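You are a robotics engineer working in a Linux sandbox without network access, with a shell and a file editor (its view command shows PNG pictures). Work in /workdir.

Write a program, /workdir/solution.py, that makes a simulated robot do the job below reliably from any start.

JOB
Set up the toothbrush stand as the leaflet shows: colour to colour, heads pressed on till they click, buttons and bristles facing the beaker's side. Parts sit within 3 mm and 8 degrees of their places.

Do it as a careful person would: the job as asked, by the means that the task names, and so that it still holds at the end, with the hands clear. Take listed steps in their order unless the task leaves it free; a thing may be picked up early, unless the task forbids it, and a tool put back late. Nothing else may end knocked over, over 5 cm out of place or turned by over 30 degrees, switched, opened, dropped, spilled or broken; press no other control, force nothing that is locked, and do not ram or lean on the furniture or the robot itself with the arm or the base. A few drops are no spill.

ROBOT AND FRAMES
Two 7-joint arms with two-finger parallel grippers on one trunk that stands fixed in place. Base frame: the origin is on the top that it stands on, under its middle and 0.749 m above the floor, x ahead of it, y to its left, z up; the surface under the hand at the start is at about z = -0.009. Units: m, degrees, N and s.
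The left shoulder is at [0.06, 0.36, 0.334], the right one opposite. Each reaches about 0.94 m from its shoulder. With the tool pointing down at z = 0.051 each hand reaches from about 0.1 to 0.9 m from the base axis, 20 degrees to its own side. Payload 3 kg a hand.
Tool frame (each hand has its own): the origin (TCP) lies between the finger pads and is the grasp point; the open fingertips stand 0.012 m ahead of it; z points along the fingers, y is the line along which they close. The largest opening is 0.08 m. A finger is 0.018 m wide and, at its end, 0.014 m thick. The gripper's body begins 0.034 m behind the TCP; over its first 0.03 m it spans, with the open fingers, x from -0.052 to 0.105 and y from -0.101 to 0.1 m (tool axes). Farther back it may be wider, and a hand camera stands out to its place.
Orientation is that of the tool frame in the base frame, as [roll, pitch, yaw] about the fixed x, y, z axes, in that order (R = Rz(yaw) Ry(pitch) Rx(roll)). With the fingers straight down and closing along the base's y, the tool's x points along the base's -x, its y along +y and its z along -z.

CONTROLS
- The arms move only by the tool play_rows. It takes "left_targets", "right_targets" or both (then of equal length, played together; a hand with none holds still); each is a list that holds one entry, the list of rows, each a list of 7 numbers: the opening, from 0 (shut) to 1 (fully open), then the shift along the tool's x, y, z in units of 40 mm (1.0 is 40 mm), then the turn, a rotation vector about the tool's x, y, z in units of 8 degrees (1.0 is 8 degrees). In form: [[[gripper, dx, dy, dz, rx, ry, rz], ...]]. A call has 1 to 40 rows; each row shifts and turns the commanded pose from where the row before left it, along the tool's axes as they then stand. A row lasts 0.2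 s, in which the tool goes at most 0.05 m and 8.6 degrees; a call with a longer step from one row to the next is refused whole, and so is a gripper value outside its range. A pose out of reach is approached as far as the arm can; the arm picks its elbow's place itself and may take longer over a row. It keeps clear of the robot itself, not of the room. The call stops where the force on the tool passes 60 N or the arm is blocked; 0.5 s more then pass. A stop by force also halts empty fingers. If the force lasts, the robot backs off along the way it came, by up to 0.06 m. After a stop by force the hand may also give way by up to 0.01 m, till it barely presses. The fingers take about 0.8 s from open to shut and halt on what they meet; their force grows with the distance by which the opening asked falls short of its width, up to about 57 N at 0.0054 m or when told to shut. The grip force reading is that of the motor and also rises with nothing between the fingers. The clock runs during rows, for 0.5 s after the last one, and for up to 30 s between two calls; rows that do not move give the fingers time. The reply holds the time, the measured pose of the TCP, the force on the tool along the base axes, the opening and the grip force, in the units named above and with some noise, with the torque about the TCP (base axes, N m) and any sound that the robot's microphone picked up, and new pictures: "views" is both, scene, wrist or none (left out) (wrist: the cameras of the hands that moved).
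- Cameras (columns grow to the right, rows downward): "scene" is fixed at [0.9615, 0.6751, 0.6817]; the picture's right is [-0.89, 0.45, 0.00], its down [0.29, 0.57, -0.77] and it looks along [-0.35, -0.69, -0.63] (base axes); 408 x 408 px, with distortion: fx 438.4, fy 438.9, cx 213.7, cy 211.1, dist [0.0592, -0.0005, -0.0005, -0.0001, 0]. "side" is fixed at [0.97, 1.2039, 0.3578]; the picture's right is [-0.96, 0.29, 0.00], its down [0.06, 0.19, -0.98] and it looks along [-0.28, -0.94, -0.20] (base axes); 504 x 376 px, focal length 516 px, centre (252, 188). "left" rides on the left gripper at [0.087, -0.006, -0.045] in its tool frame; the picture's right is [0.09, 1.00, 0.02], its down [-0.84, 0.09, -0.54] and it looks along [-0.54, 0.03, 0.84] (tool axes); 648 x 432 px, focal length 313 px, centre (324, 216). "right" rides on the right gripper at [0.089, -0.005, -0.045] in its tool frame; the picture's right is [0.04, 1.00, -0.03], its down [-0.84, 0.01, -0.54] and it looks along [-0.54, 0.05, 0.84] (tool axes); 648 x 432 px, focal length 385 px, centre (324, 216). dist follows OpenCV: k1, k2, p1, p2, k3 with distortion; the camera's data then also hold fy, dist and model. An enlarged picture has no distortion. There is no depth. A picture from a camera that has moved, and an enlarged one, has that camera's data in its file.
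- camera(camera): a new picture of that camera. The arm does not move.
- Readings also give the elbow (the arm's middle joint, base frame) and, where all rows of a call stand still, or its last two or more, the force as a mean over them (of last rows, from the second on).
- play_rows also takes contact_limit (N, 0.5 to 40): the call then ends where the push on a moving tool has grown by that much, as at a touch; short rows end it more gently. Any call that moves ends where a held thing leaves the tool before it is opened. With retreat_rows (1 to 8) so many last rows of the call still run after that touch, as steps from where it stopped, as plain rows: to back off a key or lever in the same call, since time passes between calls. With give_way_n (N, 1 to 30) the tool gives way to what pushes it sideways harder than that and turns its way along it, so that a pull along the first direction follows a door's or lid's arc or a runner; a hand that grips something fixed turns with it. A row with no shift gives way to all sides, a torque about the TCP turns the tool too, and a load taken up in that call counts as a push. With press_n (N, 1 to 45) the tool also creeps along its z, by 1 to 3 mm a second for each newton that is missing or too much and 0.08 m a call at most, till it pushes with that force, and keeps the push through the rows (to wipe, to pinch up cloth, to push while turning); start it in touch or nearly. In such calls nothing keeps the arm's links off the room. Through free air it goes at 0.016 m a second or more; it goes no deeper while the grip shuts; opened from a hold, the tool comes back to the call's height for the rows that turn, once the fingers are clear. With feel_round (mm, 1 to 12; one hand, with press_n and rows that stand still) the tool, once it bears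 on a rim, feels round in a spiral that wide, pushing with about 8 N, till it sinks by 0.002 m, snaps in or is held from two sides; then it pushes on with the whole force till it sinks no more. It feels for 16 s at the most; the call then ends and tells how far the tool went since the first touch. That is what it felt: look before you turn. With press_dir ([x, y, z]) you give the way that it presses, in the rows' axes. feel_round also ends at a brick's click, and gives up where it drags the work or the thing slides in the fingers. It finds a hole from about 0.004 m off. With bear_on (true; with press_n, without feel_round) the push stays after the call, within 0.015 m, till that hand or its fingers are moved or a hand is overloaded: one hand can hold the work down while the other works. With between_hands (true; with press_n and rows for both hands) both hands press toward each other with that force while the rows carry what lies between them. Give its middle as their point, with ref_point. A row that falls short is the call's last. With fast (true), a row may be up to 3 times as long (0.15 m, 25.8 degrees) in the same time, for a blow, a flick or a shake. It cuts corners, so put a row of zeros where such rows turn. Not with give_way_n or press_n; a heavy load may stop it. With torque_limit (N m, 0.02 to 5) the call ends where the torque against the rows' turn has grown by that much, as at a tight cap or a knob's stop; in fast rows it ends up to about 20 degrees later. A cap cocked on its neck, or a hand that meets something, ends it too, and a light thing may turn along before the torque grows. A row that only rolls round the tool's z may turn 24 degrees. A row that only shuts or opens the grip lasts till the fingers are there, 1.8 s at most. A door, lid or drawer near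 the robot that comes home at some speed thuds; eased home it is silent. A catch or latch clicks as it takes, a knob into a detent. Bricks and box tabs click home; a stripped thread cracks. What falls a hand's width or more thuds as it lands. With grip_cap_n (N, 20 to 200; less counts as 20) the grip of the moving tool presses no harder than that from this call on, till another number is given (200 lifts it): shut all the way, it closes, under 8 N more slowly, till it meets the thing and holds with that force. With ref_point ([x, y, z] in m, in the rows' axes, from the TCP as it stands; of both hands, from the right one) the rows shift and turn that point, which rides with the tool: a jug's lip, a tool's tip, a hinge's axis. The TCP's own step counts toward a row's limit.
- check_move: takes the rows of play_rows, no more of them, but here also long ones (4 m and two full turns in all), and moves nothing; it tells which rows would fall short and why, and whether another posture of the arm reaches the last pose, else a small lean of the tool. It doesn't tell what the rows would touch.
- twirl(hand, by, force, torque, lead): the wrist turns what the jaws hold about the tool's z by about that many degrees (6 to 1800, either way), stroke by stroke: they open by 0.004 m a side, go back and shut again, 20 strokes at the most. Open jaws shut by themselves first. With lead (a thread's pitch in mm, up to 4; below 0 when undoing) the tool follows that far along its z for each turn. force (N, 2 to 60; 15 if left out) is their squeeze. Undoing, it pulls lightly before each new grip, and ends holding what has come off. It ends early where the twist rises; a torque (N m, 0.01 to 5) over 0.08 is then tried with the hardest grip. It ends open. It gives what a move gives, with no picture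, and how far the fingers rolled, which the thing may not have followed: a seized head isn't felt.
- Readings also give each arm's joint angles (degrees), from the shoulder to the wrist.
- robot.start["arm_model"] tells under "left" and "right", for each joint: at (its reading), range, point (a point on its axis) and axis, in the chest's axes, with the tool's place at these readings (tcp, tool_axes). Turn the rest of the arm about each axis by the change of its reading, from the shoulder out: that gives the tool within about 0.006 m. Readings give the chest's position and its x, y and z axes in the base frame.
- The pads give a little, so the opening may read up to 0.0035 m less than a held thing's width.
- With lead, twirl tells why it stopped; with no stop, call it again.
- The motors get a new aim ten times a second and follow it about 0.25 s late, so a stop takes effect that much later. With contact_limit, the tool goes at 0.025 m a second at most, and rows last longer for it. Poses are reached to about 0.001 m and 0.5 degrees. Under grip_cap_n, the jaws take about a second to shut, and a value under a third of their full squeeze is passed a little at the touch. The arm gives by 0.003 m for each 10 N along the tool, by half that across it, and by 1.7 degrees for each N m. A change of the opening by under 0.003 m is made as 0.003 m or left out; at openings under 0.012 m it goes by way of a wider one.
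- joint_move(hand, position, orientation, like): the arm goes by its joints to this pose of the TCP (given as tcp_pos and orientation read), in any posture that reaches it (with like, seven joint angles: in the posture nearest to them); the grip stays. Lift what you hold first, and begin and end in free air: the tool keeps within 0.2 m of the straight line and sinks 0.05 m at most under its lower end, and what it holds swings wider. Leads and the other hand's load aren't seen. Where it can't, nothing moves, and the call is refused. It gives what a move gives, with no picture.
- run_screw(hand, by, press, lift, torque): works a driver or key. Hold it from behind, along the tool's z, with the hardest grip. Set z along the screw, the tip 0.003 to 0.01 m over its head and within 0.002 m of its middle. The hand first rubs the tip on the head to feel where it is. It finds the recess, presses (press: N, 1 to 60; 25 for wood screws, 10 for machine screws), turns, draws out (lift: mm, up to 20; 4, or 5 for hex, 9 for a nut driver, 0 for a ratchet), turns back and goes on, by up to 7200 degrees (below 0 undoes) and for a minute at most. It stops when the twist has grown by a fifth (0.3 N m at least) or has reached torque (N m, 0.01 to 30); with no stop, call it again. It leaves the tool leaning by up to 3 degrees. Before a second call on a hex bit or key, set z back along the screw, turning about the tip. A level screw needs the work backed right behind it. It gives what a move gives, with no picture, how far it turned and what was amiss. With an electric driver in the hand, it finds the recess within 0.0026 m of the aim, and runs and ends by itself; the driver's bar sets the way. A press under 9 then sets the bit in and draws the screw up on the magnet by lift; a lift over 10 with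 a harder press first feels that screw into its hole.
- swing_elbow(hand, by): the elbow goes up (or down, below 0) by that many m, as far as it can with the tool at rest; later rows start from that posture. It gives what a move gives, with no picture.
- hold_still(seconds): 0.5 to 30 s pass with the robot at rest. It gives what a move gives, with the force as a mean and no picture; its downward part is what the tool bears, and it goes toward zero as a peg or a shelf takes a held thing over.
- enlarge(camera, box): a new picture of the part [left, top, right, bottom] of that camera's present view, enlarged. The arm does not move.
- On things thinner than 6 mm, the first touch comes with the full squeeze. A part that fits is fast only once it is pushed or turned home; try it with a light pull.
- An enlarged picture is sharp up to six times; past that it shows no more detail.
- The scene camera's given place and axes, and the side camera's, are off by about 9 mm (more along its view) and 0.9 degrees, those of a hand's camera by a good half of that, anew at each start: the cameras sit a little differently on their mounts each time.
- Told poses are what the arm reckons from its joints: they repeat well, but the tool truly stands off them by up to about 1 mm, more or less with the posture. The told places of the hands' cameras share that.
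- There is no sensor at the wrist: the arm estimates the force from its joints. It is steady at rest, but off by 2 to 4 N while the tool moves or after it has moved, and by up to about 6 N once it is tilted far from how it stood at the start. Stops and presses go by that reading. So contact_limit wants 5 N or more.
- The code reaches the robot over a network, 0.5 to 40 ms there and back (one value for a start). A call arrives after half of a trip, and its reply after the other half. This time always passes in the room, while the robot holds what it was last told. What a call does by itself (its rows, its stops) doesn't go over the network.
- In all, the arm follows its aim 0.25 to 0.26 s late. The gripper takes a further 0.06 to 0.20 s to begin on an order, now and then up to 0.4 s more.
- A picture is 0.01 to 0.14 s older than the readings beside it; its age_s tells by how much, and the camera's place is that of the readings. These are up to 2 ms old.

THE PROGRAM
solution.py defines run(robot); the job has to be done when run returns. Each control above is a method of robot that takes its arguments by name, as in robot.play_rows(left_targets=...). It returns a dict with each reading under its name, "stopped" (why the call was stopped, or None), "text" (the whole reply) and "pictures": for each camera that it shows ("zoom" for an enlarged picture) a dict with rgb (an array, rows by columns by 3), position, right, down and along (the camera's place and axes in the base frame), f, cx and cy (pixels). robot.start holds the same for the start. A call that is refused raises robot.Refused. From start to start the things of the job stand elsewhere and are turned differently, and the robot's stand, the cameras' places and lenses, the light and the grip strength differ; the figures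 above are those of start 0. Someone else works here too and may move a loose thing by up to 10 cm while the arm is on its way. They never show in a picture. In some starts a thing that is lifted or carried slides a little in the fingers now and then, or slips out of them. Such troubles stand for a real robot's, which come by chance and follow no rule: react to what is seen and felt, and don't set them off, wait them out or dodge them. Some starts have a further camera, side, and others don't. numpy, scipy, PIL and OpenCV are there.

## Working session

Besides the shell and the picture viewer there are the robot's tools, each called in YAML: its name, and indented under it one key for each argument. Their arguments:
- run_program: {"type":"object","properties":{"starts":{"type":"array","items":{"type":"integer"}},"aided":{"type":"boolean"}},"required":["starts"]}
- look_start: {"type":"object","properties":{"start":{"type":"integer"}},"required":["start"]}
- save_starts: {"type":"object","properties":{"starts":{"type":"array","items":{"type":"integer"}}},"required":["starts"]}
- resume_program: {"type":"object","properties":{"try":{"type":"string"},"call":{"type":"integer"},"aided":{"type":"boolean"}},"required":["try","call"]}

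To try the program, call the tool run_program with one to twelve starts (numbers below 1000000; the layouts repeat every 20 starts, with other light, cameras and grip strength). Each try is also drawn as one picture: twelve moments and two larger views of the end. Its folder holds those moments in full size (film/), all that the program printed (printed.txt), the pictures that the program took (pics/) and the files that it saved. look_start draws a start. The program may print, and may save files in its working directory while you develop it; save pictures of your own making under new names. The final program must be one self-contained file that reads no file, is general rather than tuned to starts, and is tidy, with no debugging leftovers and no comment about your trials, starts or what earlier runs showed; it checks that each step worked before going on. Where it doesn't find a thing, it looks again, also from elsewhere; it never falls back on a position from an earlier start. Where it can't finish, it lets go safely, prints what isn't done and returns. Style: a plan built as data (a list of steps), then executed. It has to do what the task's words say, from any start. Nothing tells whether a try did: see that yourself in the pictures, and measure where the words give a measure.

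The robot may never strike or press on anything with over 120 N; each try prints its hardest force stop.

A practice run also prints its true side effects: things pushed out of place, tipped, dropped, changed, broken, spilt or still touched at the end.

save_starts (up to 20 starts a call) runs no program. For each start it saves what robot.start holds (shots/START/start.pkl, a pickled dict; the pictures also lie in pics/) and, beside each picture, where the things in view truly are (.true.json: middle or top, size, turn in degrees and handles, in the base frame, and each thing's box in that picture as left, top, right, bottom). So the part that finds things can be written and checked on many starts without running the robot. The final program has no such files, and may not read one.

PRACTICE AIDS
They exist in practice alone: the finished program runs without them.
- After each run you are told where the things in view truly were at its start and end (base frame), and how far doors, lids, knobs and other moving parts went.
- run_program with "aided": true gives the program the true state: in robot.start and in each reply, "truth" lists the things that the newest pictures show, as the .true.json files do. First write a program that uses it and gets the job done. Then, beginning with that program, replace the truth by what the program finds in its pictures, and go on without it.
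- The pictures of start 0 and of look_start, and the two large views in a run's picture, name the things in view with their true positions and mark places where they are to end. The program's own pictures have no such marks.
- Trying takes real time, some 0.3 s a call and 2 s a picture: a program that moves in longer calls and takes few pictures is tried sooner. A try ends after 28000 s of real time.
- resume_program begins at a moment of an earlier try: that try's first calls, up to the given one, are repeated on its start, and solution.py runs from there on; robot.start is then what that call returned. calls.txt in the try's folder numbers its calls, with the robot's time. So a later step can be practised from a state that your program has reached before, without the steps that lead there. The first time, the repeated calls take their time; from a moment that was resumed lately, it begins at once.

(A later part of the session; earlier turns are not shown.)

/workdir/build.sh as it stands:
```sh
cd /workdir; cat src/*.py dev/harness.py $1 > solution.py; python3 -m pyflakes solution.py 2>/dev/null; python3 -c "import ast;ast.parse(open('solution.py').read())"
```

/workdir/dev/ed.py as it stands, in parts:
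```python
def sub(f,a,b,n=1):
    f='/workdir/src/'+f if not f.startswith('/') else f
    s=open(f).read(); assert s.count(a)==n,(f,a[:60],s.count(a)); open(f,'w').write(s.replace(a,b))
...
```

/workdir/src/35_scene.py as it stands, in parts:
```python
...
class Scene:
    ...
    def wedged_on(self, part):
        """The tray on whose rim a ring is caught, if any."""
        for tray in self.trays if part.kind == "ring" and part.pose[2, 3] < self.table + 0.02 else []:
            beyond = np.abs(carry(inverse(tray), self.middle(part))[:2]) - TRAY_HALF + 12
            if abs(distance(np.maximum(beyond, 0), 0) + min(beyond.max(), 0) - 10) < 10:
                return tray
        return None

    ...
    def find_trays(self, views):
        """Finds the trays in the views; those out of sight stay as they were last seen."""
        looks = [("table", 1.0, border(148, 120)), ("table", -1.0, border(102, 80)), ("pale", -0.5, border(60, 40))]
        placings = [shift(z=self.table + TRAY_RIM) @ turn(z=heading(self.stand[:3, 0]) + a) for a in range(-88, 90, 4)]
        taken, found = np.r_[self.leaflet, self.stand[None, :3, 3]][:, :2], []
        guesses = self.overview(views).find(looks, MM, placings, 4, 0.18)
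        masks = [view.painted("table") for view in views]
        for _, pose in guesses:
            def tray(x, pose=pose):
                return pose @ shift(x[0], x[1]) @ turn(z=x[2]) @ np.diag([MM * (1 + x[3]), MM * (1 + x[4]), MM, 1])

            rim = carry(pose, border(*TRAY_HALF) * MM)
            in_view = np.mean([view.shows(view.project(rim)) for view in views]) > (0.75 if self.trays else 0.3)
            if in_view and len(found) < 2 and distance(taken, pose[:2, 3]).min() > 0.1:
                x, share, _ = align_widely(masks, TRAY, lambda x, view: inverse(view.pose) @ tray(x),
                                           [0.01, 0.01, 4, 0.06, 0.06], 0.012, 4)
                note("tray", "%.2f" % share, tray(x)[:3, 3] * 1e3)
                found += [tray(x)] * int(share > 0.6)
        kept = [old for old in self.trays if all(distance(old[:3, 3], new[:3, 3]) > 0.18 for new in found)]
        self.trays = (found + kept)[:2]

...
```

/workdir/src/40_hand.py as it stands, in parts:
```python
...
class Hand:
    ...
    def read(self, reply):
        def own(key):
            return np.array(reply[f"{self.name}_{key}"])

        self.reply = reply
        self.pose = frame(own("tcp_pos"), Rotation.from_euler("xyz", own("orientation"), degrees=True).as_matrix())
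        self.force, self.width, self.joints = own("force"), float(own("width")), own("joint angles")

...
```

```bash
cd /workdir && cat src/60_job.py
```

```text
# ---------------------------------------------------------------- the job

Step = namedtuple("Step", "action kind colour", defaults=(None, None))

PLAN = ([Step("measure_stand"), Step("survey")]
        + [Step("fit", "handle", colour) for colour in COLOURS] + [Step("inspect", "handle")]
        + [Step("fit", "ring", colour) for colour in COLOURS]
        + [Step("fit", "head", colour) for colour in COLOURS]
        + [Step("fit", "beaker"), Step("fit", "tube"), Step("inspect")])
ATTEMPTS = 12

# Viewpoints: the bearing from the arm's own direction, the dip below the level and the distance.
STAND_VIEWS = ((80, 55, 0.34), (20, 85, 0.5), (-50, 50, 0.42), (-110, 55, 0.34), (0, 62, 0.28))
SEARCH_VIEWS = ((-165, 58, 0.42), (-80, 58, 0.42), (70, 58, 0.42), (-5, 70, 0.42))


class Job:
    """Carries out the plan's steps."""

    def __init__(self, robot):
        self.hands = [Hand(robot, "left"), Hand(robot, "right")]
        self.parts = {(step.kind, step.colour): Part(step.kind, step.colour) for step in PLAN if step.action == "fit"}
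        self.scene = self.planner = self.attempted = None
        self.troubles = Setback, robot.Refused, np.linalg.LinAlgError
        self.overviews, self.finished, self.attempts, self.searches = [], set(), Counter(), 0

    # Moving about

    def route(self, hand, target):
        if self.planner:
            return self.planner.route(hand, target)
        level = max(hand.aim[2, 3], target[2, 3], 0.3)
        return [shift(z=level - pose[2, 3]) @ pose for pose in (hand.aim, target)] + [target]

    def travel(self, hand, target):
        if not hand.load and abs(hand.joints[2]) > 100 or not hand.reaches(*self.route(hand, target)):
            note("detour", hand.joints)
            self.park(hand)
        hand.move(*self.route(hand, target))

    def park(self, hand):
        """Takes the hand up and to its side, with the arm in an easy posture."""
        place = shift(0.45, 0.47 * hand.side, 0.43) @ TOOL_DOWN
        if distance(hand.aim[:3, 3], place[:3, 3]) < 0.01:
            return
        route = self.route(hand, place)
        if hand.reaches(*route):
            hand.move(*route)
        else:
            with suppress(Setback):
                hand.move(shift(z=max(0.3 - hand.aim[2, 3], 0)) @ hand.aim)
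        if distance(hand.aim[:3, 3], place[:3, 3]) > 0.01 or np.abs(hand.joints[[2, 4]]).max() > 45:
            note("unwind", hand.joints)
            hand.unwind(place)

    def use(self, hand):
        """Makes room for one hand to work."""
        for other in self.hands:
            if other is not hand:
                self.park(other)

    def reaches(self, hand, route):
        self.use(hand)
        return hand.reaches(*route)

    def nearest_hand(self, place):
        return min(self.hands, key=lambda hand: abs(distance(hand.shoulder[:2], place[:2]) - 0.45))

    def face(self, hand, target, bearing, dip, reach):
        """Points the camera at a target from about that side, as far as the arm finds it easy."""
        changes = grid(range(-180, 180, 15), (-15, -8, 0, 8, 15), (0, 0.06, 0.12))
        poses = np.array([hand.facing(target, reach + r, bearing + b, dip + d) for b, d, r in changes])
        cost = np.abs(changes) @ (1 / 40, 1 / 15, 10) + 3 * hand.strain(poses) ** 2 + 50 * (poses[:, 2, 3] < 0.2)
        if self.planner:
            cost += 50 * (self.planner.arm_gaps(hand, poses) < 0.02)
        if not hand.load:
            hand.opening = FULL_OPENING
        for pose in poses[np.argsort(cost)[:40]]:
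            clear = not self.scene or gaps(pose[None], self.scene.things(hand.load), self.planner.boxes(hand))[0] > 0.03
            route = clear and self.route(hand, pose)
            if route and hand.reaches(*route):
                return hand.move(*route)
        raise Setback(f"the {hand.name} arm finds no viewpoint")

    def look_round(self, hand, target, viewpoints, *framing):
        self.use(hand)
        views = []
        for bearing, dip, reach in viewpoints:
            self.face(hand, target, heading(target - hand.shoulder) + bearing * hand.side, dip, reach)
            views.append(hand.picture(*framing))
        return views

    # Finding things

    def measure_stand(self, step, attempt):
        """Finds the stand, and uses it to learn the parts' size and how the cameras sit."""
        self.overviews = []
        for hand in self.hands:
            place = np.array([0.46 + 0.05 * (attempt % 3 - (attempt > 0)), 0.24 * hand.side, 0])
            self.travel(hand, hand.facing(place, 0.56, -12 * attempt * hand.side, 82))
            self.overviews.append(hand.picture())
        found = find_stand(self.overviews, 0.022)
        if not found:
            raise Setback("the stand is not in sight")
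        (stand, scale), sightings, touches = found, [], []
        for hand in self.hands:
            viewpoints = [(bearing + 7 * attempt, dip, reach) for bearing, dip, reach in STAND_VIEWS]
            views = self.look_round(hand, stand[:3, 3], viewpoints, carry(stand, border(*STAND_HALF) * scale), 0.02)
            sightings.append(sight_stand(views, stand, scale))
            if len(sightings[-1]) < 4:
                raise Setback("the stand is not seen clearly")
            stand, scale, _ = calibrate(sightings, touches, stand, scale)
            spot = shift(*carry(stand, np.array([25, 5, 0]) * scale) + FINGERTIP * UP) @ TOOL_DOWN
            touches.append(self.touch(hand, spot))
            hand.opening = FULL_OPENING
            hand.move(shift(z=0.05) @ spot)
            sightings[-1] += sight_stand([hand.picture()], stand, scale)
            hand.move(shift(z=0.2) @ spot)
        stand, scale, corrections = calibrate(sightings, touches, stand, scale)
        well = carry(stand, (circle(10, -8) + (*WELLS["beaker"][:2], 0)) * scale)
        for hand, correction, triples, overview in zip(self.hands, corrections, sightings, self.overviews):
            hand.tune(correction, [overview] + [triple[0] for triple in triples], well)
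        self.scene = Scene(self.parts, stand, scale, [triple[0] for triple in sum(sightings, [])] + self.overviews)
        self.scene.find_leaflet(self.overviews)
        self.scene.find_trays(self.overviews)
        self.scene.find_table(self.overviews)
        self.planner = Planner(self.scene, self.hands, self.reaches)

    def touch(self, hand, pose):
        """The height at which the fingertips meet a surface, which is expected at that pose."""
        hand.opening = SHUT
        hand.move(shift(z=0.2) @ pose, shift(z=0.01) @ pose)
        for _ in range(3):
            if 0 < hand.feel(shift(z=-0.012) @ pose, 0.002) < 0.016:
                height = hand.pose[2, 3] - FINGERTIP
                hand.move(shift(z=0.01) @ pose)
                return height
        raise Setback("the stand's top is not felt where it was seen")

    def search(self, place, thorough):
        """Looks at a place from four sides, a little differently each time."""
        hand = self.nearest_hand(place)
        target = np.r_[place[:2], self.scene.table + 0.03]
        self.searches += thorough
        viewpoints = [(bearing + wrap(35 * self.searches, 90), dip, reach) for bearing, dip, reach in SEARCH_VIEWS]
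        views = self.look_round(hand, target, viewpoints)
        if not thorough:
            self.overviews += views
            self.scene.find_leaflet(self.overviews)
            self.scene.find_table(self.overviews)
        self.scene.find_trays(views)
        showing = [view for view in views if view.shows(view.project(carry(self.scene.stand, self.scene.top))).mean() > 0.7]
        if len(showing) > 1:
            self.scene.follow_stand(showing)
        self.scene.search(views, target, hand.picture, thorough)

    def look_for_stand(self, hand):
        if not self.scene.follow_stand(self.look_round(hand, self.scene.stand[:3, 3], SEARCH_VIEWS)):
            raise Setback("the stand is not in sight")

    def survey(self, step, attempt):
        """Looks over both sides of the stand, and then for whatever is still missing."""
        for side in (-1, 1):
            beside = carry(self.scene.stand, (0, 0.28 * side, 0))
            trays = [tray[:3, 3] for tray in self.scene.trays if distance(tray[:3, 3], beside) < 0.22]
            self.search((trays + [beside])[0], attempt > 0)
        self.overviews = []
        missing = [part for part in self.parts.values() if part.pose is None]
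        if missing:
            self.look_for(*missing)

    def look_for(self, *parts):
        """Searches where the parts were last seen, then all over the table; returns whether they were found."""
        places = [carry(self.scene.stand, (0, y, 0)) for y in (0.3, -0.3, 0)]
        last = parts[0].last
        for place in places if last is None else [last] + sorted(places, key=lambda place: distance(place, last)):
            self.search(place, True)
            if all(part.pose is not None for part in parts):
                return True
        for (kind, colour), part in self.parts.items():
            self.attempts[Step("fit", kind, colour)] += ATTEMPTS // 3 * (part.pose is None)
        return False

    def look_at(self, hand, part, spread):
        """Measures a part from where the hand is; returns the view."""
        view = hand.picture(self.scene.skin(part), 0.012)
        self.scene.cover([view], part)
        pose, share = self.scene.measure(part, part.pose, [view], spread, 0.002, 8)
        likeness = self.scene.likeness(part, pose, [view])
        note("look", part, "%.2f %.2f" % (share, likeness), (pose[:3, 3] - part.pose[:3, 3]) * 1e3, turn_of(inverse(part.pose) @ pose))
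        if share < 0.5 or likeness < 0.1:
            part.lose()
            raise Setback(f"the {part} is not where it was")
        part.pose = pose
        return view

    # Handling

    def pick(self, grasp, goals):
        """Takes hold of a part after a last look at it."""
        _, hand, part, hold, opening = grasp
        self.use(hand)
        lean = 4 if part.tilt() > 3 or part.kind == "ring" else 0.5
        for _ in range(3):
            hand.opening, self.attempted = opening, part.pose @ hold
            self.travel(hand, self.attempted @ shift(z=-HOVER))
            view = self.look_at(hand, part, [0.002, 0.002, 0.001, lean, lean, 6 if SYMMETRY[part.kind] > 90 else 0.01])
            self.scene.settle(part, view)
            grasp = self.planner.grasp(part, goals, [hand])
            if not grasp:
                raise Setback(f"there is no room to take the {part}")
            _, _, _, hold, opening = grasp
            if turns_between(part.pose @ hold, hand.aim) < 10:
                break
        hand.opening, pose = opening, part.pose @ hold
        note("pick", part, hand.name, "%.1f" % grasp.cost, pose[:3, 3] * 1e3, "lean %.0f" % angle_between(-pose[:3, 2], UP), "turn %.0f" % heading(hold[:3, 0]), "open %.1f" % (opening * 1e3))
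        if turns_between(pose, hand.aim) >= 10:
            self.travel(hand, pose @ shift(z=-HOVER))
        hand.move(pose @ shift(z=-HOVER), pose @ shift(z=-0.045), step=0.008)
        short = hand.feel(pose, 0.005)
        if short > 2.5 * MM and hand.feel(pose) > 2.5 * MM:
            hand.move(pose @ shift(z=-HOVER), step=0.015)
            part.lose()
            raise Setback(f"something is in the way of the {part}")
        if short:
            hand.move(hand.aim @ shift(z=-MM))
        stopped = hand.set_jaws(0, grip_cap_n=SQUEEZE[part.kind])
        hand.load, hand.held, hand.release = part, inverse(hand.pose) @ part.pose, opening
        hand.held = shift(y=-(hand.held @ hold)[1, 3]) @ hand.held
        thickness = self.planner.thickness(part, inverse(hold))
        note("gripped %.1f of %.1f" % (hand.width * 1e3, thickness * 1e3), "%.1f" % (short * 1e3), stopped or "")
        if stopped or abs(hand.width + 1.3 * MM - thickness) > 3.5 * MM:
            self.let_go(hand)
            part.lose()
            raise Setback(f"the {part} is not between the fingers")

    def lift(self, hand):
        """Lifts the held part. If it is caught on a tray's rim, the other hand holds the tray down meanwhile."""
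        tray = self.scene.wedged_on(hand.load)
        if tray is None:
            return hand.move(shift(z=0.03) @ hand.aim, step=0.01)
        helper = next(other for other in self.hands if other is not hand)
        start = hand.aim
        try:
            prop = self.hold_down(helper, self.planner.props(helper, tray, hand))
            for z in np.arange(4, 29, 4) * MM:
                hand.play(hand.path([shift(z=z) @ start] * 3, 0.002))
                note("  pulled", (hand.pose - start)[:3, 3] * 1e3, hand.force, hand.width, hand.reply[f"{helper.name}_force"], hand.reply["stopped"])
                if hand.reply["stopped"]:
                    raise Setback(f"the {hand.load} does not come off the tray")
        except Setback:
            self.let_go(hand)
            raise
        helper.move(shift(z=0.01) @ prop, step=0.003)
        helper.move(shift(z=0.01) @ prop @ shift(z=-HOVER), step=0.015)
        return self.park(helper)

    def hold_down(self, hand, props):
        hand.opening = SHUT
        for prop in props[:12]:
            above = shift(z=0.006) @ prop
            route = self.route(hand, above @ shift(z=-HOVER))
            if hand.reaches(*route, above, shift(z=-0.008) @ prop):
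                note("prop", prop[:3, 3] * 1e3, angle_between(-prop[:3, 2], UP))
                hand.move(*route)
                if not hand.feel(above, 0.005) and hand.feel(shift(z=-0.008) @ prop, 0.002):
                    hand.play(hand.path([shift(z=-0.006) @ hand.aim] * 3, 0.002))
                    note("  propped", hand.pose[:3, 3] * 1e3, hand.force)
                    return prop
                break
        raise Setback("the tray cannot be held down")

    def let_go(self, hand):
        hand.load.pose = hand.pose @ hand.held
        hand.set_jaws(hand.release)
        hand.load = None
        hand.move(hand.aim @ shift(z=-HOVER), step=0.015)

    def look_in_hand(self, hand, *framed, shaken=False):
        """Measures how the part sits in the fingers, in which a shaken one may have swung; returns the view."""
        part, pads = hand.load, hand.pose @ shift(z=0.005)
        part.pose = hand.pose @ hand.held
        view = hand.picture(np.concatenate([self.scene.skin(part), *framed]), 0.012)
        self.scene.cover([view], part)
        spread = [0.0015, 0.0005, 0.002, 1.5, 3, 3 if part.kind in ("handle", "tube") else 0.01]
        fits = {swing: self.scene.measure(part, pads @ turn(y=swing) @ inverse(pads) @ part.pose, [view], spread, 0.003, 6, pads)
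                for swing in ((0, -4, 4, -8, 8, -13, 13) if shaken else (0,))}
        pose, share = fits[max(fits, key=lambda swing: fits[swing][1] - abs(swing) / 400)]
        change = inverse(hand.pose) @ pose @ inverse(hand.held)
        note("in hand %.2f" % share, change[:3, 3] * 1e3, turn_of(change), "w %.1f" % (hand.width * 1e3))
        if share < 0.4:
            raise Setback(f"the {part} is not seen in the fingers")
        part.pose, hand.held = pose, inverse(hand.pose) @ pose
        return view

    def look_at_seat(self, hand, shaken=False):
        """Measures the held part and, in the same view, the stand or handle that is to take it; returns whether that is seen."""
        part, scene = hand.load, self.scene
        mouth = carry(scene.seat(part), circle(0.02 if part.kind in STATIONS else 0.05, -0.015))
        view = self.look_in_hand(hand, mouth, shaken=shaken)
        if part.kind in STATIONS:
            handle = self.parts["handle", part.colour]
            scene.cover([view], handle)
            pose, share = scene.fit(handle, handle.pose, [view], [0.001, 0.001, 0.0004, 0.1, 0.1, 0.1], 0.002, 4)
            note("  handle %.2f" % share, (pose[:3, 3] - handle.pose[:3, 3]) * 1e3)
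            handle.pose = pose if share > 0.45 else handle.pose
        else:
            view.hide(scene.things())
            pose, share = fit_stand(view, scene.stand, scene.scale, [0.001, 0.001, 1e-5, 1e-3, 1e-3, 0.2], 0.002, 0)
            note("  stand %.2f" % share, (pose[:3, 3] - scene.stand[:3, 3]) * 1e3)
            scene.stand = pose if share > 0.45 else scene.stand
        return share > 0.45

    def carry_to_seat(self, hand, height):
        """Brings the held part over its seat and looks at both; returns the turn about its axis with which it is to go in."""
        part, gripped = hand.load, hand.held
        for first in (True, False, False):
            cost, goal = self.planner.goal(hand, part, inverse(hand.held), hand.release, self.planner.seats(part))
            if cost > BARRED + 15:
                break
            spin = inverse(self.scene.seat(part)) @ goal
            self.travel(hand, shift(z=height) @ goal @ inverse(hand.held))
            if not self.look_at_seat(hand) and first:
                self.look_for_stand(hand)
            elif part.kind == "head" and (hand.held - gripped)[2, 3] > 1.4 * MM:
                break
            elif turns_between(goal @ inverse(hand.held), hand.aim) < 10:
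                return spin
        raise Setback(f"the {part} has shifted in the fingers")

    def lower_into_seat(self, hand):
        """Lines the held part up with its seat and lowers it till it rests there."""
        part, scene = hand.load, self.scene
        travel = (147 - STATIONS[part.kind] if part.kind in STATIONS else DEPTHS[part.kind]) * scene.scale
        entered = travel - 3 * MM if part.kind == "head" else 2.5 * MM
        spin = self.carry_to_seat(hand, travel + 0.02)

        def over(height, aside=(0, 0)):
            return shift(*aside, height) @ scene.seat(part) @ spin @ inverse(hand.held)

        for aside in MM * np.array([(0, 0), (0, 0), (1.5, 0), (-1.5, 0), (0, 1.5), (0, -1.5)]):
            hand.move(over(travel + 0.016, aside), over(travel + 0.005, aside), step=0.005)
            for _ in range(2):
                hand.feel(over(-0.008, aside))
                offset = inverse(scene.seat(part)) @ hand.pose @ hand.held
                note("  lowered", offset[:3, 3] * 1e3, hand.force)
                if offset[2, 3] < entered:
                    return
            hand.move(over(travel + 0.02), step=0.006)
            self.look_at_seat(hand, shaken=True)
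        raise Setback(f"the {part} does not go into its place")

    def press_home(self, hand):
        """Presses a head on; returns whether it clicked."""
        heard = ""
        for force, seconds in ((20, 2), (33, 1.6), (45, 2.4)):
            heard = hand.press(force, seconds)
            if heard:
                break
        for _ in range(0 if heard else 3):
            if not heard and hand.force[2] < 52:
                hand.play(hand.path([hand.aim @ shift(z=0.002)] * 3, 0.001))
                heard = hand.reply.get("heard")
        hand.press(2, 1.6)
        note("  pressed", force, heard, (inverse(self.scene.seat(hand.load)) @ hand.pose @ hand.held)[:3, 3] * 1e3)
        return bool(heard)

    def set_down(self, hand, lying=False):
        """Stands or lays the held part on a bare place of the table."""
        part = hand.load
        part.pose = hand.pose @ hand.held
        goal = self.planner.goal(hand, part, inverse(hand.held), hand.release, self.planner.spots(part, lying))[1]
        if goal is None:
            raise Setback(f"there is no room to set the {part} down")
        self.travel(hand, shift(z=0.03) @ goal @ inverse(hand.held))
        try:
            self.look_in_hand(hand, shaken=True)
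        finally:
            hand.move(shift(z=0.01) @ goal @ inverse(hand.held), step=0.008)
            hand.feel(shift(z=-0.006) @ goal @ inverse(hand.held), 0.002)
            self.let_go(hand)

    def spin(self, part, pose):
        """By how much a part in that pose is turned from the way it is to face."""
        period = SYMMETRY[part.kind]
        return wrap(heading((inverse(self.scene.stand) @ pose)[:3, 0]), period) if period > 90 else 0.0

    def sits(self, part, pose):
        """Whether a part in that pose is down in its seat, which then centres it, and faces the right way."""
        offset, spin = inverse(self.scene.seat(part)) @ pose, self.spin(part, pose)
        tilt = angle_between(pose[:3, 2], UP)
        note("sits", part, offset[:3, 3] * 1e3, "%.1f %.1f" % (spin, tilt))
        return np.hypot(*offset[:2, 3]) < 5 * MM and abs(offset[2, 3]) < 3.5 * MM and abs(spin) < 6 and tilt < 6

    # The steps

    def fit(self, step, attempt):
        """Puts a part in its place."""
        part = self.parts[step.kind, step.colour]
        if any(hand.load for hand in self.hands):
            raise Setback("a hand is not free")
        if part.kind == "head":
            self.choose_head(part)
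        if part.pose is None and not self.look_for(part):
            raise Setback(f"the {part} is not found")
        if part.kind != "head" and self.sits(part, part.pose):
            part.seated = True
            return
        grasp = not (part.lying() and part.kind in STATIONS) and self.planner.grasp(part, self.planner.seats(part))
        if not grasp:
            self.make_ready(part)
            return
        hand, on_shaft = grasp.hand, self.on_shaft(part, part)
        self.pick(grasp, self.planner.seats(part))
        if not on_shaft or abs(self.spin(part, part.pose)) > 5:
            self.lift(hand)
            self.lower_into_seat(hand)
        clicked = part.kind == "head" and self.press_home(hand)
        self.let_go(hand)
        if clicked:
            part.pose, part.seated = self.scene.seat(part), True
            return
        part.pose = upright(part.pose)
        self.look_at(hand, part, [0.001, 0.001, 0.002, 0.5, 0.5, 4])
        if part.kind == "head" and not on_shaft or not self.sits(part, part.pose):
            raise Setback(f"the {part} does not sit right")
        part.seated = True

    def on_shaft(self, head, part):
        """Whether a head is already on the shaft that is to take that part."""
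        return head.kind == "head" and distance(head.pose[:3, 3], self.scene.seat(part)[:3, 3]) < 0.03

    def choose_head(self, part):
        """The heads are all alike: makes the easiest one this step's part."""
        def effort(head):
            grasp = not head.lying() and self.planner.grasp(head, self.planner.seats(part))
            return not self.on_shaft(head, part), grasp.cost if grasp else np.inf, head.tilt()

        loose = [other for other in self.scene.known() if other.kind == "head" and not other.seated]
        if loose:
            part.swap(min(loose, key=effort))

    def make_ready(self, part):
        """Stands a lying part up or turns it so that this can be done, or takes away a neighbour that is in the way."""
        candidates = [part]
        for other in candidates:
            for lying in (False, True)[:1 + other.lying()]:
                spots = self.planner.spots(other, lying)
                grasp = self.planner.grasp(other, spots)
                if grasp:
                    note("setting aside", other, lying)
                    self.pick(grasp, spots)
                    self.lift(grasp.hand)
                    self.set_down(grasp.hand, lying)
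                    self.look_at(grasp.hand, other, [0.002, 0.002, 0.001, 2, 2, 8])
                    return
            candidates += [one for one in self.planner.blockers(other, spots) if one not in candidates]
        part.lose()
        raise Setback(f"there is no way to take the {part}")

    def inspect(self, step, attempt):
        """Looks at the stand from the front and checks the parts that have been put in."""
        scene = self.scene
        target = scene.on_stand((-20, 0, 70))
        hand = self.nearest_hand(target)
        self.use(hand)
        seated = [part for part in scene.known() if part.seated]
        views = []
        for bearing in (150, 210):
            self.face(hand, target, heading(scene.stand[:3, 0]) + bearing, 48, 0.3)
            views.append(hand.picture(np.concatenate([scene.on_stand(border(*STAND_HALF)), *map(scene.skin, seated)]), 0.01))
        if not scene.follow_stand(views):
            self.look_for_stand(hand)
            raise Setback("the stand was moved")
        for part in seated:
            scene.cover(views, part)
            showing = scene.shown(part, part.pose, views)
            if not showing or scene.carries(part):
                continue
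            pose, share = scene.measure(part, part.pose, showing, [0.002, 0.002, 0.002, 1, 1, 8], 0.003, 3)
            seen = share > 0.4 and scene.likeness(part, pose, showing) > 0.1
            note("inspect", part, "%.2f %.2f" % (share, scene.likeness(part, pose, showing)), len(showing), self.sits(part, pose))
            if seen and self.sits(part, pose):
                continue
            part.pose, part.seated = pose, False
            if part.kind in STATIONS and self.parts["head", part.colour] in seated:
                self.attempts[Step("fit", part.kind, part.colour)] = ATTEMPTS
            elif not seen:
                part.lose()
        if not all(part.seated for part in seated):
            raise Setback("a part is out of place")

    def recover(self, hand):
        """Lifts a hand clear, and sets down what it still holds."""
        part = hand.load
        if part:
            part.pose = hand.pose @ hand.held
            hand.set_jaws(0)
            if hand.width < 2.5 * MM:
                hand.load = None
                part.lose()
        if hand.aim[2, 3] < 0.22:
            hand.move(shift(z=HOVER) @ hand.aim, step=0.015)
        if hand.load:
            self.set_down(hand, part.lying())
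            part.lose()

    def done(self, step):
        return self.parts[step.kind, step.colour].seated if step.action == "fit" else step in self.finished

    def possible(self, step):
        before = {"ring": "handle", "head": "ring"}.get(step.kind)
        ready = step is PLAN[0] or self.scene and (not before or self.parts[before, step.colour].seated)
        return ready and self.attempts[step] < ATTEMPTS

    def effort(self, step):
        """How hard a step looks among those for the other colours."""
        part = self.parts.get((step.kind, step.colour))
        if step.action != "fit" or step.kind not in ("handle", "ring") or part.pose is None:
            return 0
        return max(self.planner.holds(part)[0].min(), 1) + self.attempts[step] + 3 * (self.scene.wedged_on(part) is not None)

    def execute(self, plan):
        """Works through the steps in their order, the easiest colour first; returns those that could not be done."""
        while True:
            open_steps = [step for step in plan if not self.done(step)]
            possible = list(filter(self.possible, open_steps))
            if not possible:
                return open_steps
            step = min((step for step in possible if step[:2] == possible[0][:2]), key=self.effort)
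            note("STEP", *step, self.attempts[step], self.hands[0].reply["clock"], self.hands[1].reply["clock"])
            self.attempted = None
            try:
                getattr(self, step.action)(step, self.attempts[step])
                self.finished.add(step)
            except self.troubles as setback:
                print(f"Setback: {setback}.")
                note("SETBACK", setback)
                if self.attempted is not None:
                    self.planner.failed.append(self.attempted)
                for hand in self.hands:
                    with suppress(*self.troubles):
                        self.recover(hand)
            self.attempts[step] += 1

    def finish(self):
        """Leaves both hands empty and clear of the work."""
        for hand in self.hands:
            for action in (self.recover, self.recover, self.park):
                with suppress(*self.troubles):
                    action(hand)


def run(robot):
    job = Job(robot)
    undone = job.execute(PLAN)
    job.finish()
    for step in undone:
        print("Not done:", *filter(None, step))
    if not undone:
        print("The toothbrush stand is set up.")
```

```bash
cd /workdir && python3 - <<'E'
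exec(open('/workdir/dev/ed.py').read())
sub('src/35_scene.py',"min(beyond.max(), 0) - 10) < 10:","min(beyond.max(), 0) - 10) < 8:")
sub('src/35_scene.py',"int(share > 0.6)","int(share > 0.52)")
E
sh build.sh; cat dev/ed.py; cat dev/base.py; cat sm.sh lg.sh; cat dev/t9.py; nproc; free -g; ls runs | tail -30
```

```text
def sub(f,a,b,n=1):
    f='/workdir/src/'+f if not f.startswith('/') else f
    s=open(f).read(); assert s.count(a)==n,(f,a[:60],s.count(a)); open(f,'w').write(s.replace(a,b))
def between(f,a,b,new):
    f='/workdir/src/'+f if not f.startswith('/') else f
    s=open(f).read(); assert s.count(a)==1,(f,a,s.count(a)); i=s.index(a); j=s.index(b,i+1) if b else len(s); open(f,'w').write(s[:i]+new+s[j:])
import glob,pickle,sys,time,json,os
sys.path.insert(0,'/workdir')
from mont import mont
for _f in sorted(glob.glob('/workdir/src/*.py')): exec(compile(open(_f).read(),_f,'exec'))
np.set_printoptions(precision=2,suppress=True,linewidth=170)
def draw(view,items,scale=1):
    im=cv2.resize(view.rgb[:,:,::-1].copy(),None,fx=scale,fy=scale,interpolation=cv2.INTER_CUBIC)
    for shape,pose in items:
        _,px,n=outline(view,shape,inverse(view.pose)@pose)
        for p in (px+0.5)*scale-0.5: cv2.circle(im,tuple(np.round(p*8).astype(int)),8,(0,255,0),-1,cv2.LINE_AA,3)
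    return im
NOTES=[]
def note(*a): NOTES.append(' '.join(str(x) for x in a))
def mkparts(): return {(k,c):Part(k,c) for k,c in [(k,c) for k in('handle','ring','head') for c in COLOURS]+[('beaker',None),('tube',None)]}
def mkview(l,c=np.eye(4),w=.08): return View(l['pic'],c,[carry(l['pose'],corners_of(b+np.array([[-1],[1]])*MM)) for b in hand_boxes(w)[:6]])
NAMES={'handle':'toothbrush handle','ring':'marker ring','head':'brush head','beaker':'rinsing beaker','tube':'travel toothpaste'}
def errors(S,T):
    o=[]
    for (k,c),p in S.parts.items():
        ts=[t for t in T if t['name']==NAMES[k]]
        if p.pose is None: o.append(f'{p} MISSING'); continue
        m=S.middle(p)+(p.pose[:3,0]*1.5*S.scale if k=='head' else 0)
        t=ts[COLOURS.index(c)] if k in('handle','ring') and len(ts)==4 else min(ts,key=lambda t:np.linalg.norm(m-t['centre']))
        e=(m-t['centre'])*1e3; y=wrap(heading(p.pose[:3,1])-t['yaw'],180 if k=='tube' else 360) if k in('handle','head','tube') else 0
        if np.abs(e).max()>2.2 or abs(y)>8 or abs(p.tilt()-t['tilt'])>5: o.append(f'{p} {e} yaw {y:.0f} tilt {p.tilt():.0f}/{t["tilt"]}')
    return o
def load(run):
    D=pickle.load(open(f'/workdir/runs/{run}/data.pkl','rb')); fs=sorted(glob.glob(f'/workdir/runs/{run}/pics/*_zoom.png'),key=lambda f:int(os.path.basename(f).split('_')[0]))
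    for v,f in zip(D['views'],fs): v['file']=f
    D['n0']=n0=[v['n'] for v in D['views'] if v['stand'] is not None][0]
    if 'balance' not in D['hands'][0]:
        S=getscene(D,n0)
        for h,name in zip(D['hands'],('left','right')):
            V=[getview(D,k) for k in range(n0-12,n0)]; c=colour_at([v for v in V if v.info['hand']==name],S.on_stand(circle(10,-8)+(*WELLS['beaker'][:2],0)))/STAND_TINT
            h['balance']=c[1]/c
    return D
def getview(D,n):
    v=[v for v in D['views'] if v['n']==n][0]
    t=v['told']; pic=dict(rgb=cv2.imread(v['file'])[:,:,::-1].copy(),position=t[:3,3],right=t[:3,0],down=t[:3,1],along=t[:3,2],f=v['f'],cx=v['centre'][0]+.5,cy=v['centre'][1]+.5)
    h=D['hands'][v['hand']=='right']; V=View(pic,h['correction'],v['fingers'],h.get('balance',np.ones(3))); V.info=v; return V
def getscene(D,n):
    v=[v for v in D['views'] if v['n']==n][0]
    S=Scene.__new__(Scene); vars(S).update(D['scene']); S.parts=mkparts()
    for k,(p,s,h) in v['parts'].items(): S.parts[k].pose,S.parts[k].seated,S.parts[k].hue=p,s,h
    if v['stand'] is not None: S.stand=v['stand']
    if v.get('trays') is not None: S.trays=v['trays']
    return S
def overlay(D,n,S=None):
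    V=getview(D,n); S=S or getscene(D,n)
    im=draw(V,[(p.shape,p.pose@sized(S.scale)) for p in S.known()]+[(TRAY,t) for t in S.trays])
    cv2.putText(im,str(n),(5,20),0,.7,(0,0,255),2); return im
def sheet(ims,cols,out='/tmp/o.png',w=640):
    ims=[cv2.resize(i,(w,w*i.shape[0]//i.shape[1]),interpolation=cv2.INTER_AREA) for i in ims]
    h=max(i.shape[0] for i in ims); ims=[cv2.copyMakeBorder(i,0,h-i.shape[0],0,0,0) for i in ims]
    ims+=[0*ims[0]]*(-len(ims)%cols)
    cv2.imwrite(out,np.vstack([np.hstack(ims[i:i+cols]) for i in range(0,len(ims),cols)]))
class FakeRobot:
    class Refused(Exception): pass
    def __init__(s,n=0): s.start=pickle.load(open(f'/workdir/shots/{n}/start.pkl','rb'))
    def check_move(s,**k): return dict(text='ok')
def getjob(D,n):
    j=Job(FakeRobot(0)); S=getscene(D,n); j.parts=S.parts; j.scene=S
    for h,d in zip(j.hands,D['hands']):
        h.mount,h.shoulder,h.correction=d['mount'],d['shoulder'],d['correction']; h.aim=h.pose=shift(.45,.47*h.side,.43)@TOOL_DOWN
    j.planner=Planner(S,j.hands,lambda *a:True); return j
# summary of runs: sh sm.sh 014
for d in runs/$1_start*; do echo "== $d"; grep -h "SETBACK\|TRUTH\|JUDGE\|END\|Error\|resync\|detour\|unwind\|aside\|stopped\|lost\|thud" $d/log.txt | sed 's/toothbrush //;s/marker //;s/brush //;s/  */ /g' | cut -c1-${3:-150} | awk -v n=${2:-14} 'NR<=n||/JUDGE|END/'; done
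f () 
{ 
    awk -v a=$2 -v b=$3 '{n=substr($1,2)+0; if($1!~/^\[/)n=p; p=n} n>=a&&n<=b' runs/$1/log.txt | sed 's/  */ /g' | cut -c1-140
}
f "$@"
# offline survey on the pictures of runs
exec(open('dev/base.py').read())
for r in sys.argv[1:]:
    if r=='-v': continue
    D=load(r); n=D['n0']; S=getscene(D,n); NOTES.clear(); t=time.time()
    wide=[v['n'] for v in D['views'] if v['n']>=n and v['f']<1.3*min(u['f'] for u in D['views'] if u['hand']==v['hand'])][:8]
    O=[getview(D,n-14),getview(D,n-13)]
    S.trays=[]; S.find_leaflet(O); S.find_trays(O)
    for g,end in ((wide[:4],wide[4]),(wide[4:],wide[7]+14)):
        V=[getview(D,k) for k in g]; O+=V
        Z=[v for v in D['views'] if g[-1]<=v['n']<end and distance(v['told'][:3,3],V[-1].told[:3,3])<.002]
        def closer(points,m):
            c=[getview(D,z['n']) for z in Z]; c=[v for v in c if v.shows(v.project(points)).all()] or [getview(D,g[-1])]
            return max(c,key=lambda v:v.f)
        S.find_leaflet(O); S.find_table(O); S.find_trays(V)
        e=V[-1].pose; c=e[:3,3]+e[:3,2]*(S.table+.03-e[2,3])/e[2,2]
        sh=[view for view in V if view.shows(view.project(carry(S.stand,S.top))).mean()>0.7]
        if len(sh)>1: S.follow_stand(sh)
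        S.search(V,c,closer,False)
    print(r,'%.0fs'%(time.time()-t),'area %.2f'%cv2.contourArea(S.edge),len(S.spots),len(S.trays),errors(S,V[-1].info['truth']) if V[-1].info['truth'] else [str(p) for p in S.parts.values() if p.pose is None],[x for x in NOTES if 'follow' in x])
    if '-v' in sys.argv: print('\n'.join(NOTES))
2
               total        used        free      shared  buff/cache   available
Mem:               3           0           3           0           0           3
Swap:              0           0           0
007_start37
007_start38
008_start20
009_start20
010_start20
011_start20
012_start20
012_start22
012_start25
013_start20
014_start100
014_start101
014_start102
014_start103
014_start104
014_start105
014_start106
014_start109
015_start107
015_start108
015_start110
015_start111
015_start112
015_start113
015_start114
015_start115
015_start116
015_start117
015_start118
015_start119Traceback (most recent call last):
  File "<stdin>", line 2, in <module>
  File "<string>", line 3, in sub
FileNotFoundError: [Errno 2] No such file or directory: '/workdir/src/src/35_scene.py'
```

```bash
cd /workdir && python3 - <<'E'
exec(open('/workdir/dev/ed.py').read())
sub('35_scene.py',"min(beyond.max(), 0) - 10) < 10:","min(beyond.max(), 0) - 10) < 8:")
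sub('35_scene.py',"int(share > 0.6)","int(share > 0.52)")
E
sh build.sh; (nohup sh -c 'while true; do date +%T; free -m | head -2 | tail -1; ps aux --sort=-rss | head -4 | cut -c1-150; sleep 60; done' > /tmp/mem.txt 2>&1 &) ; echo ok
```

```text
ok
```

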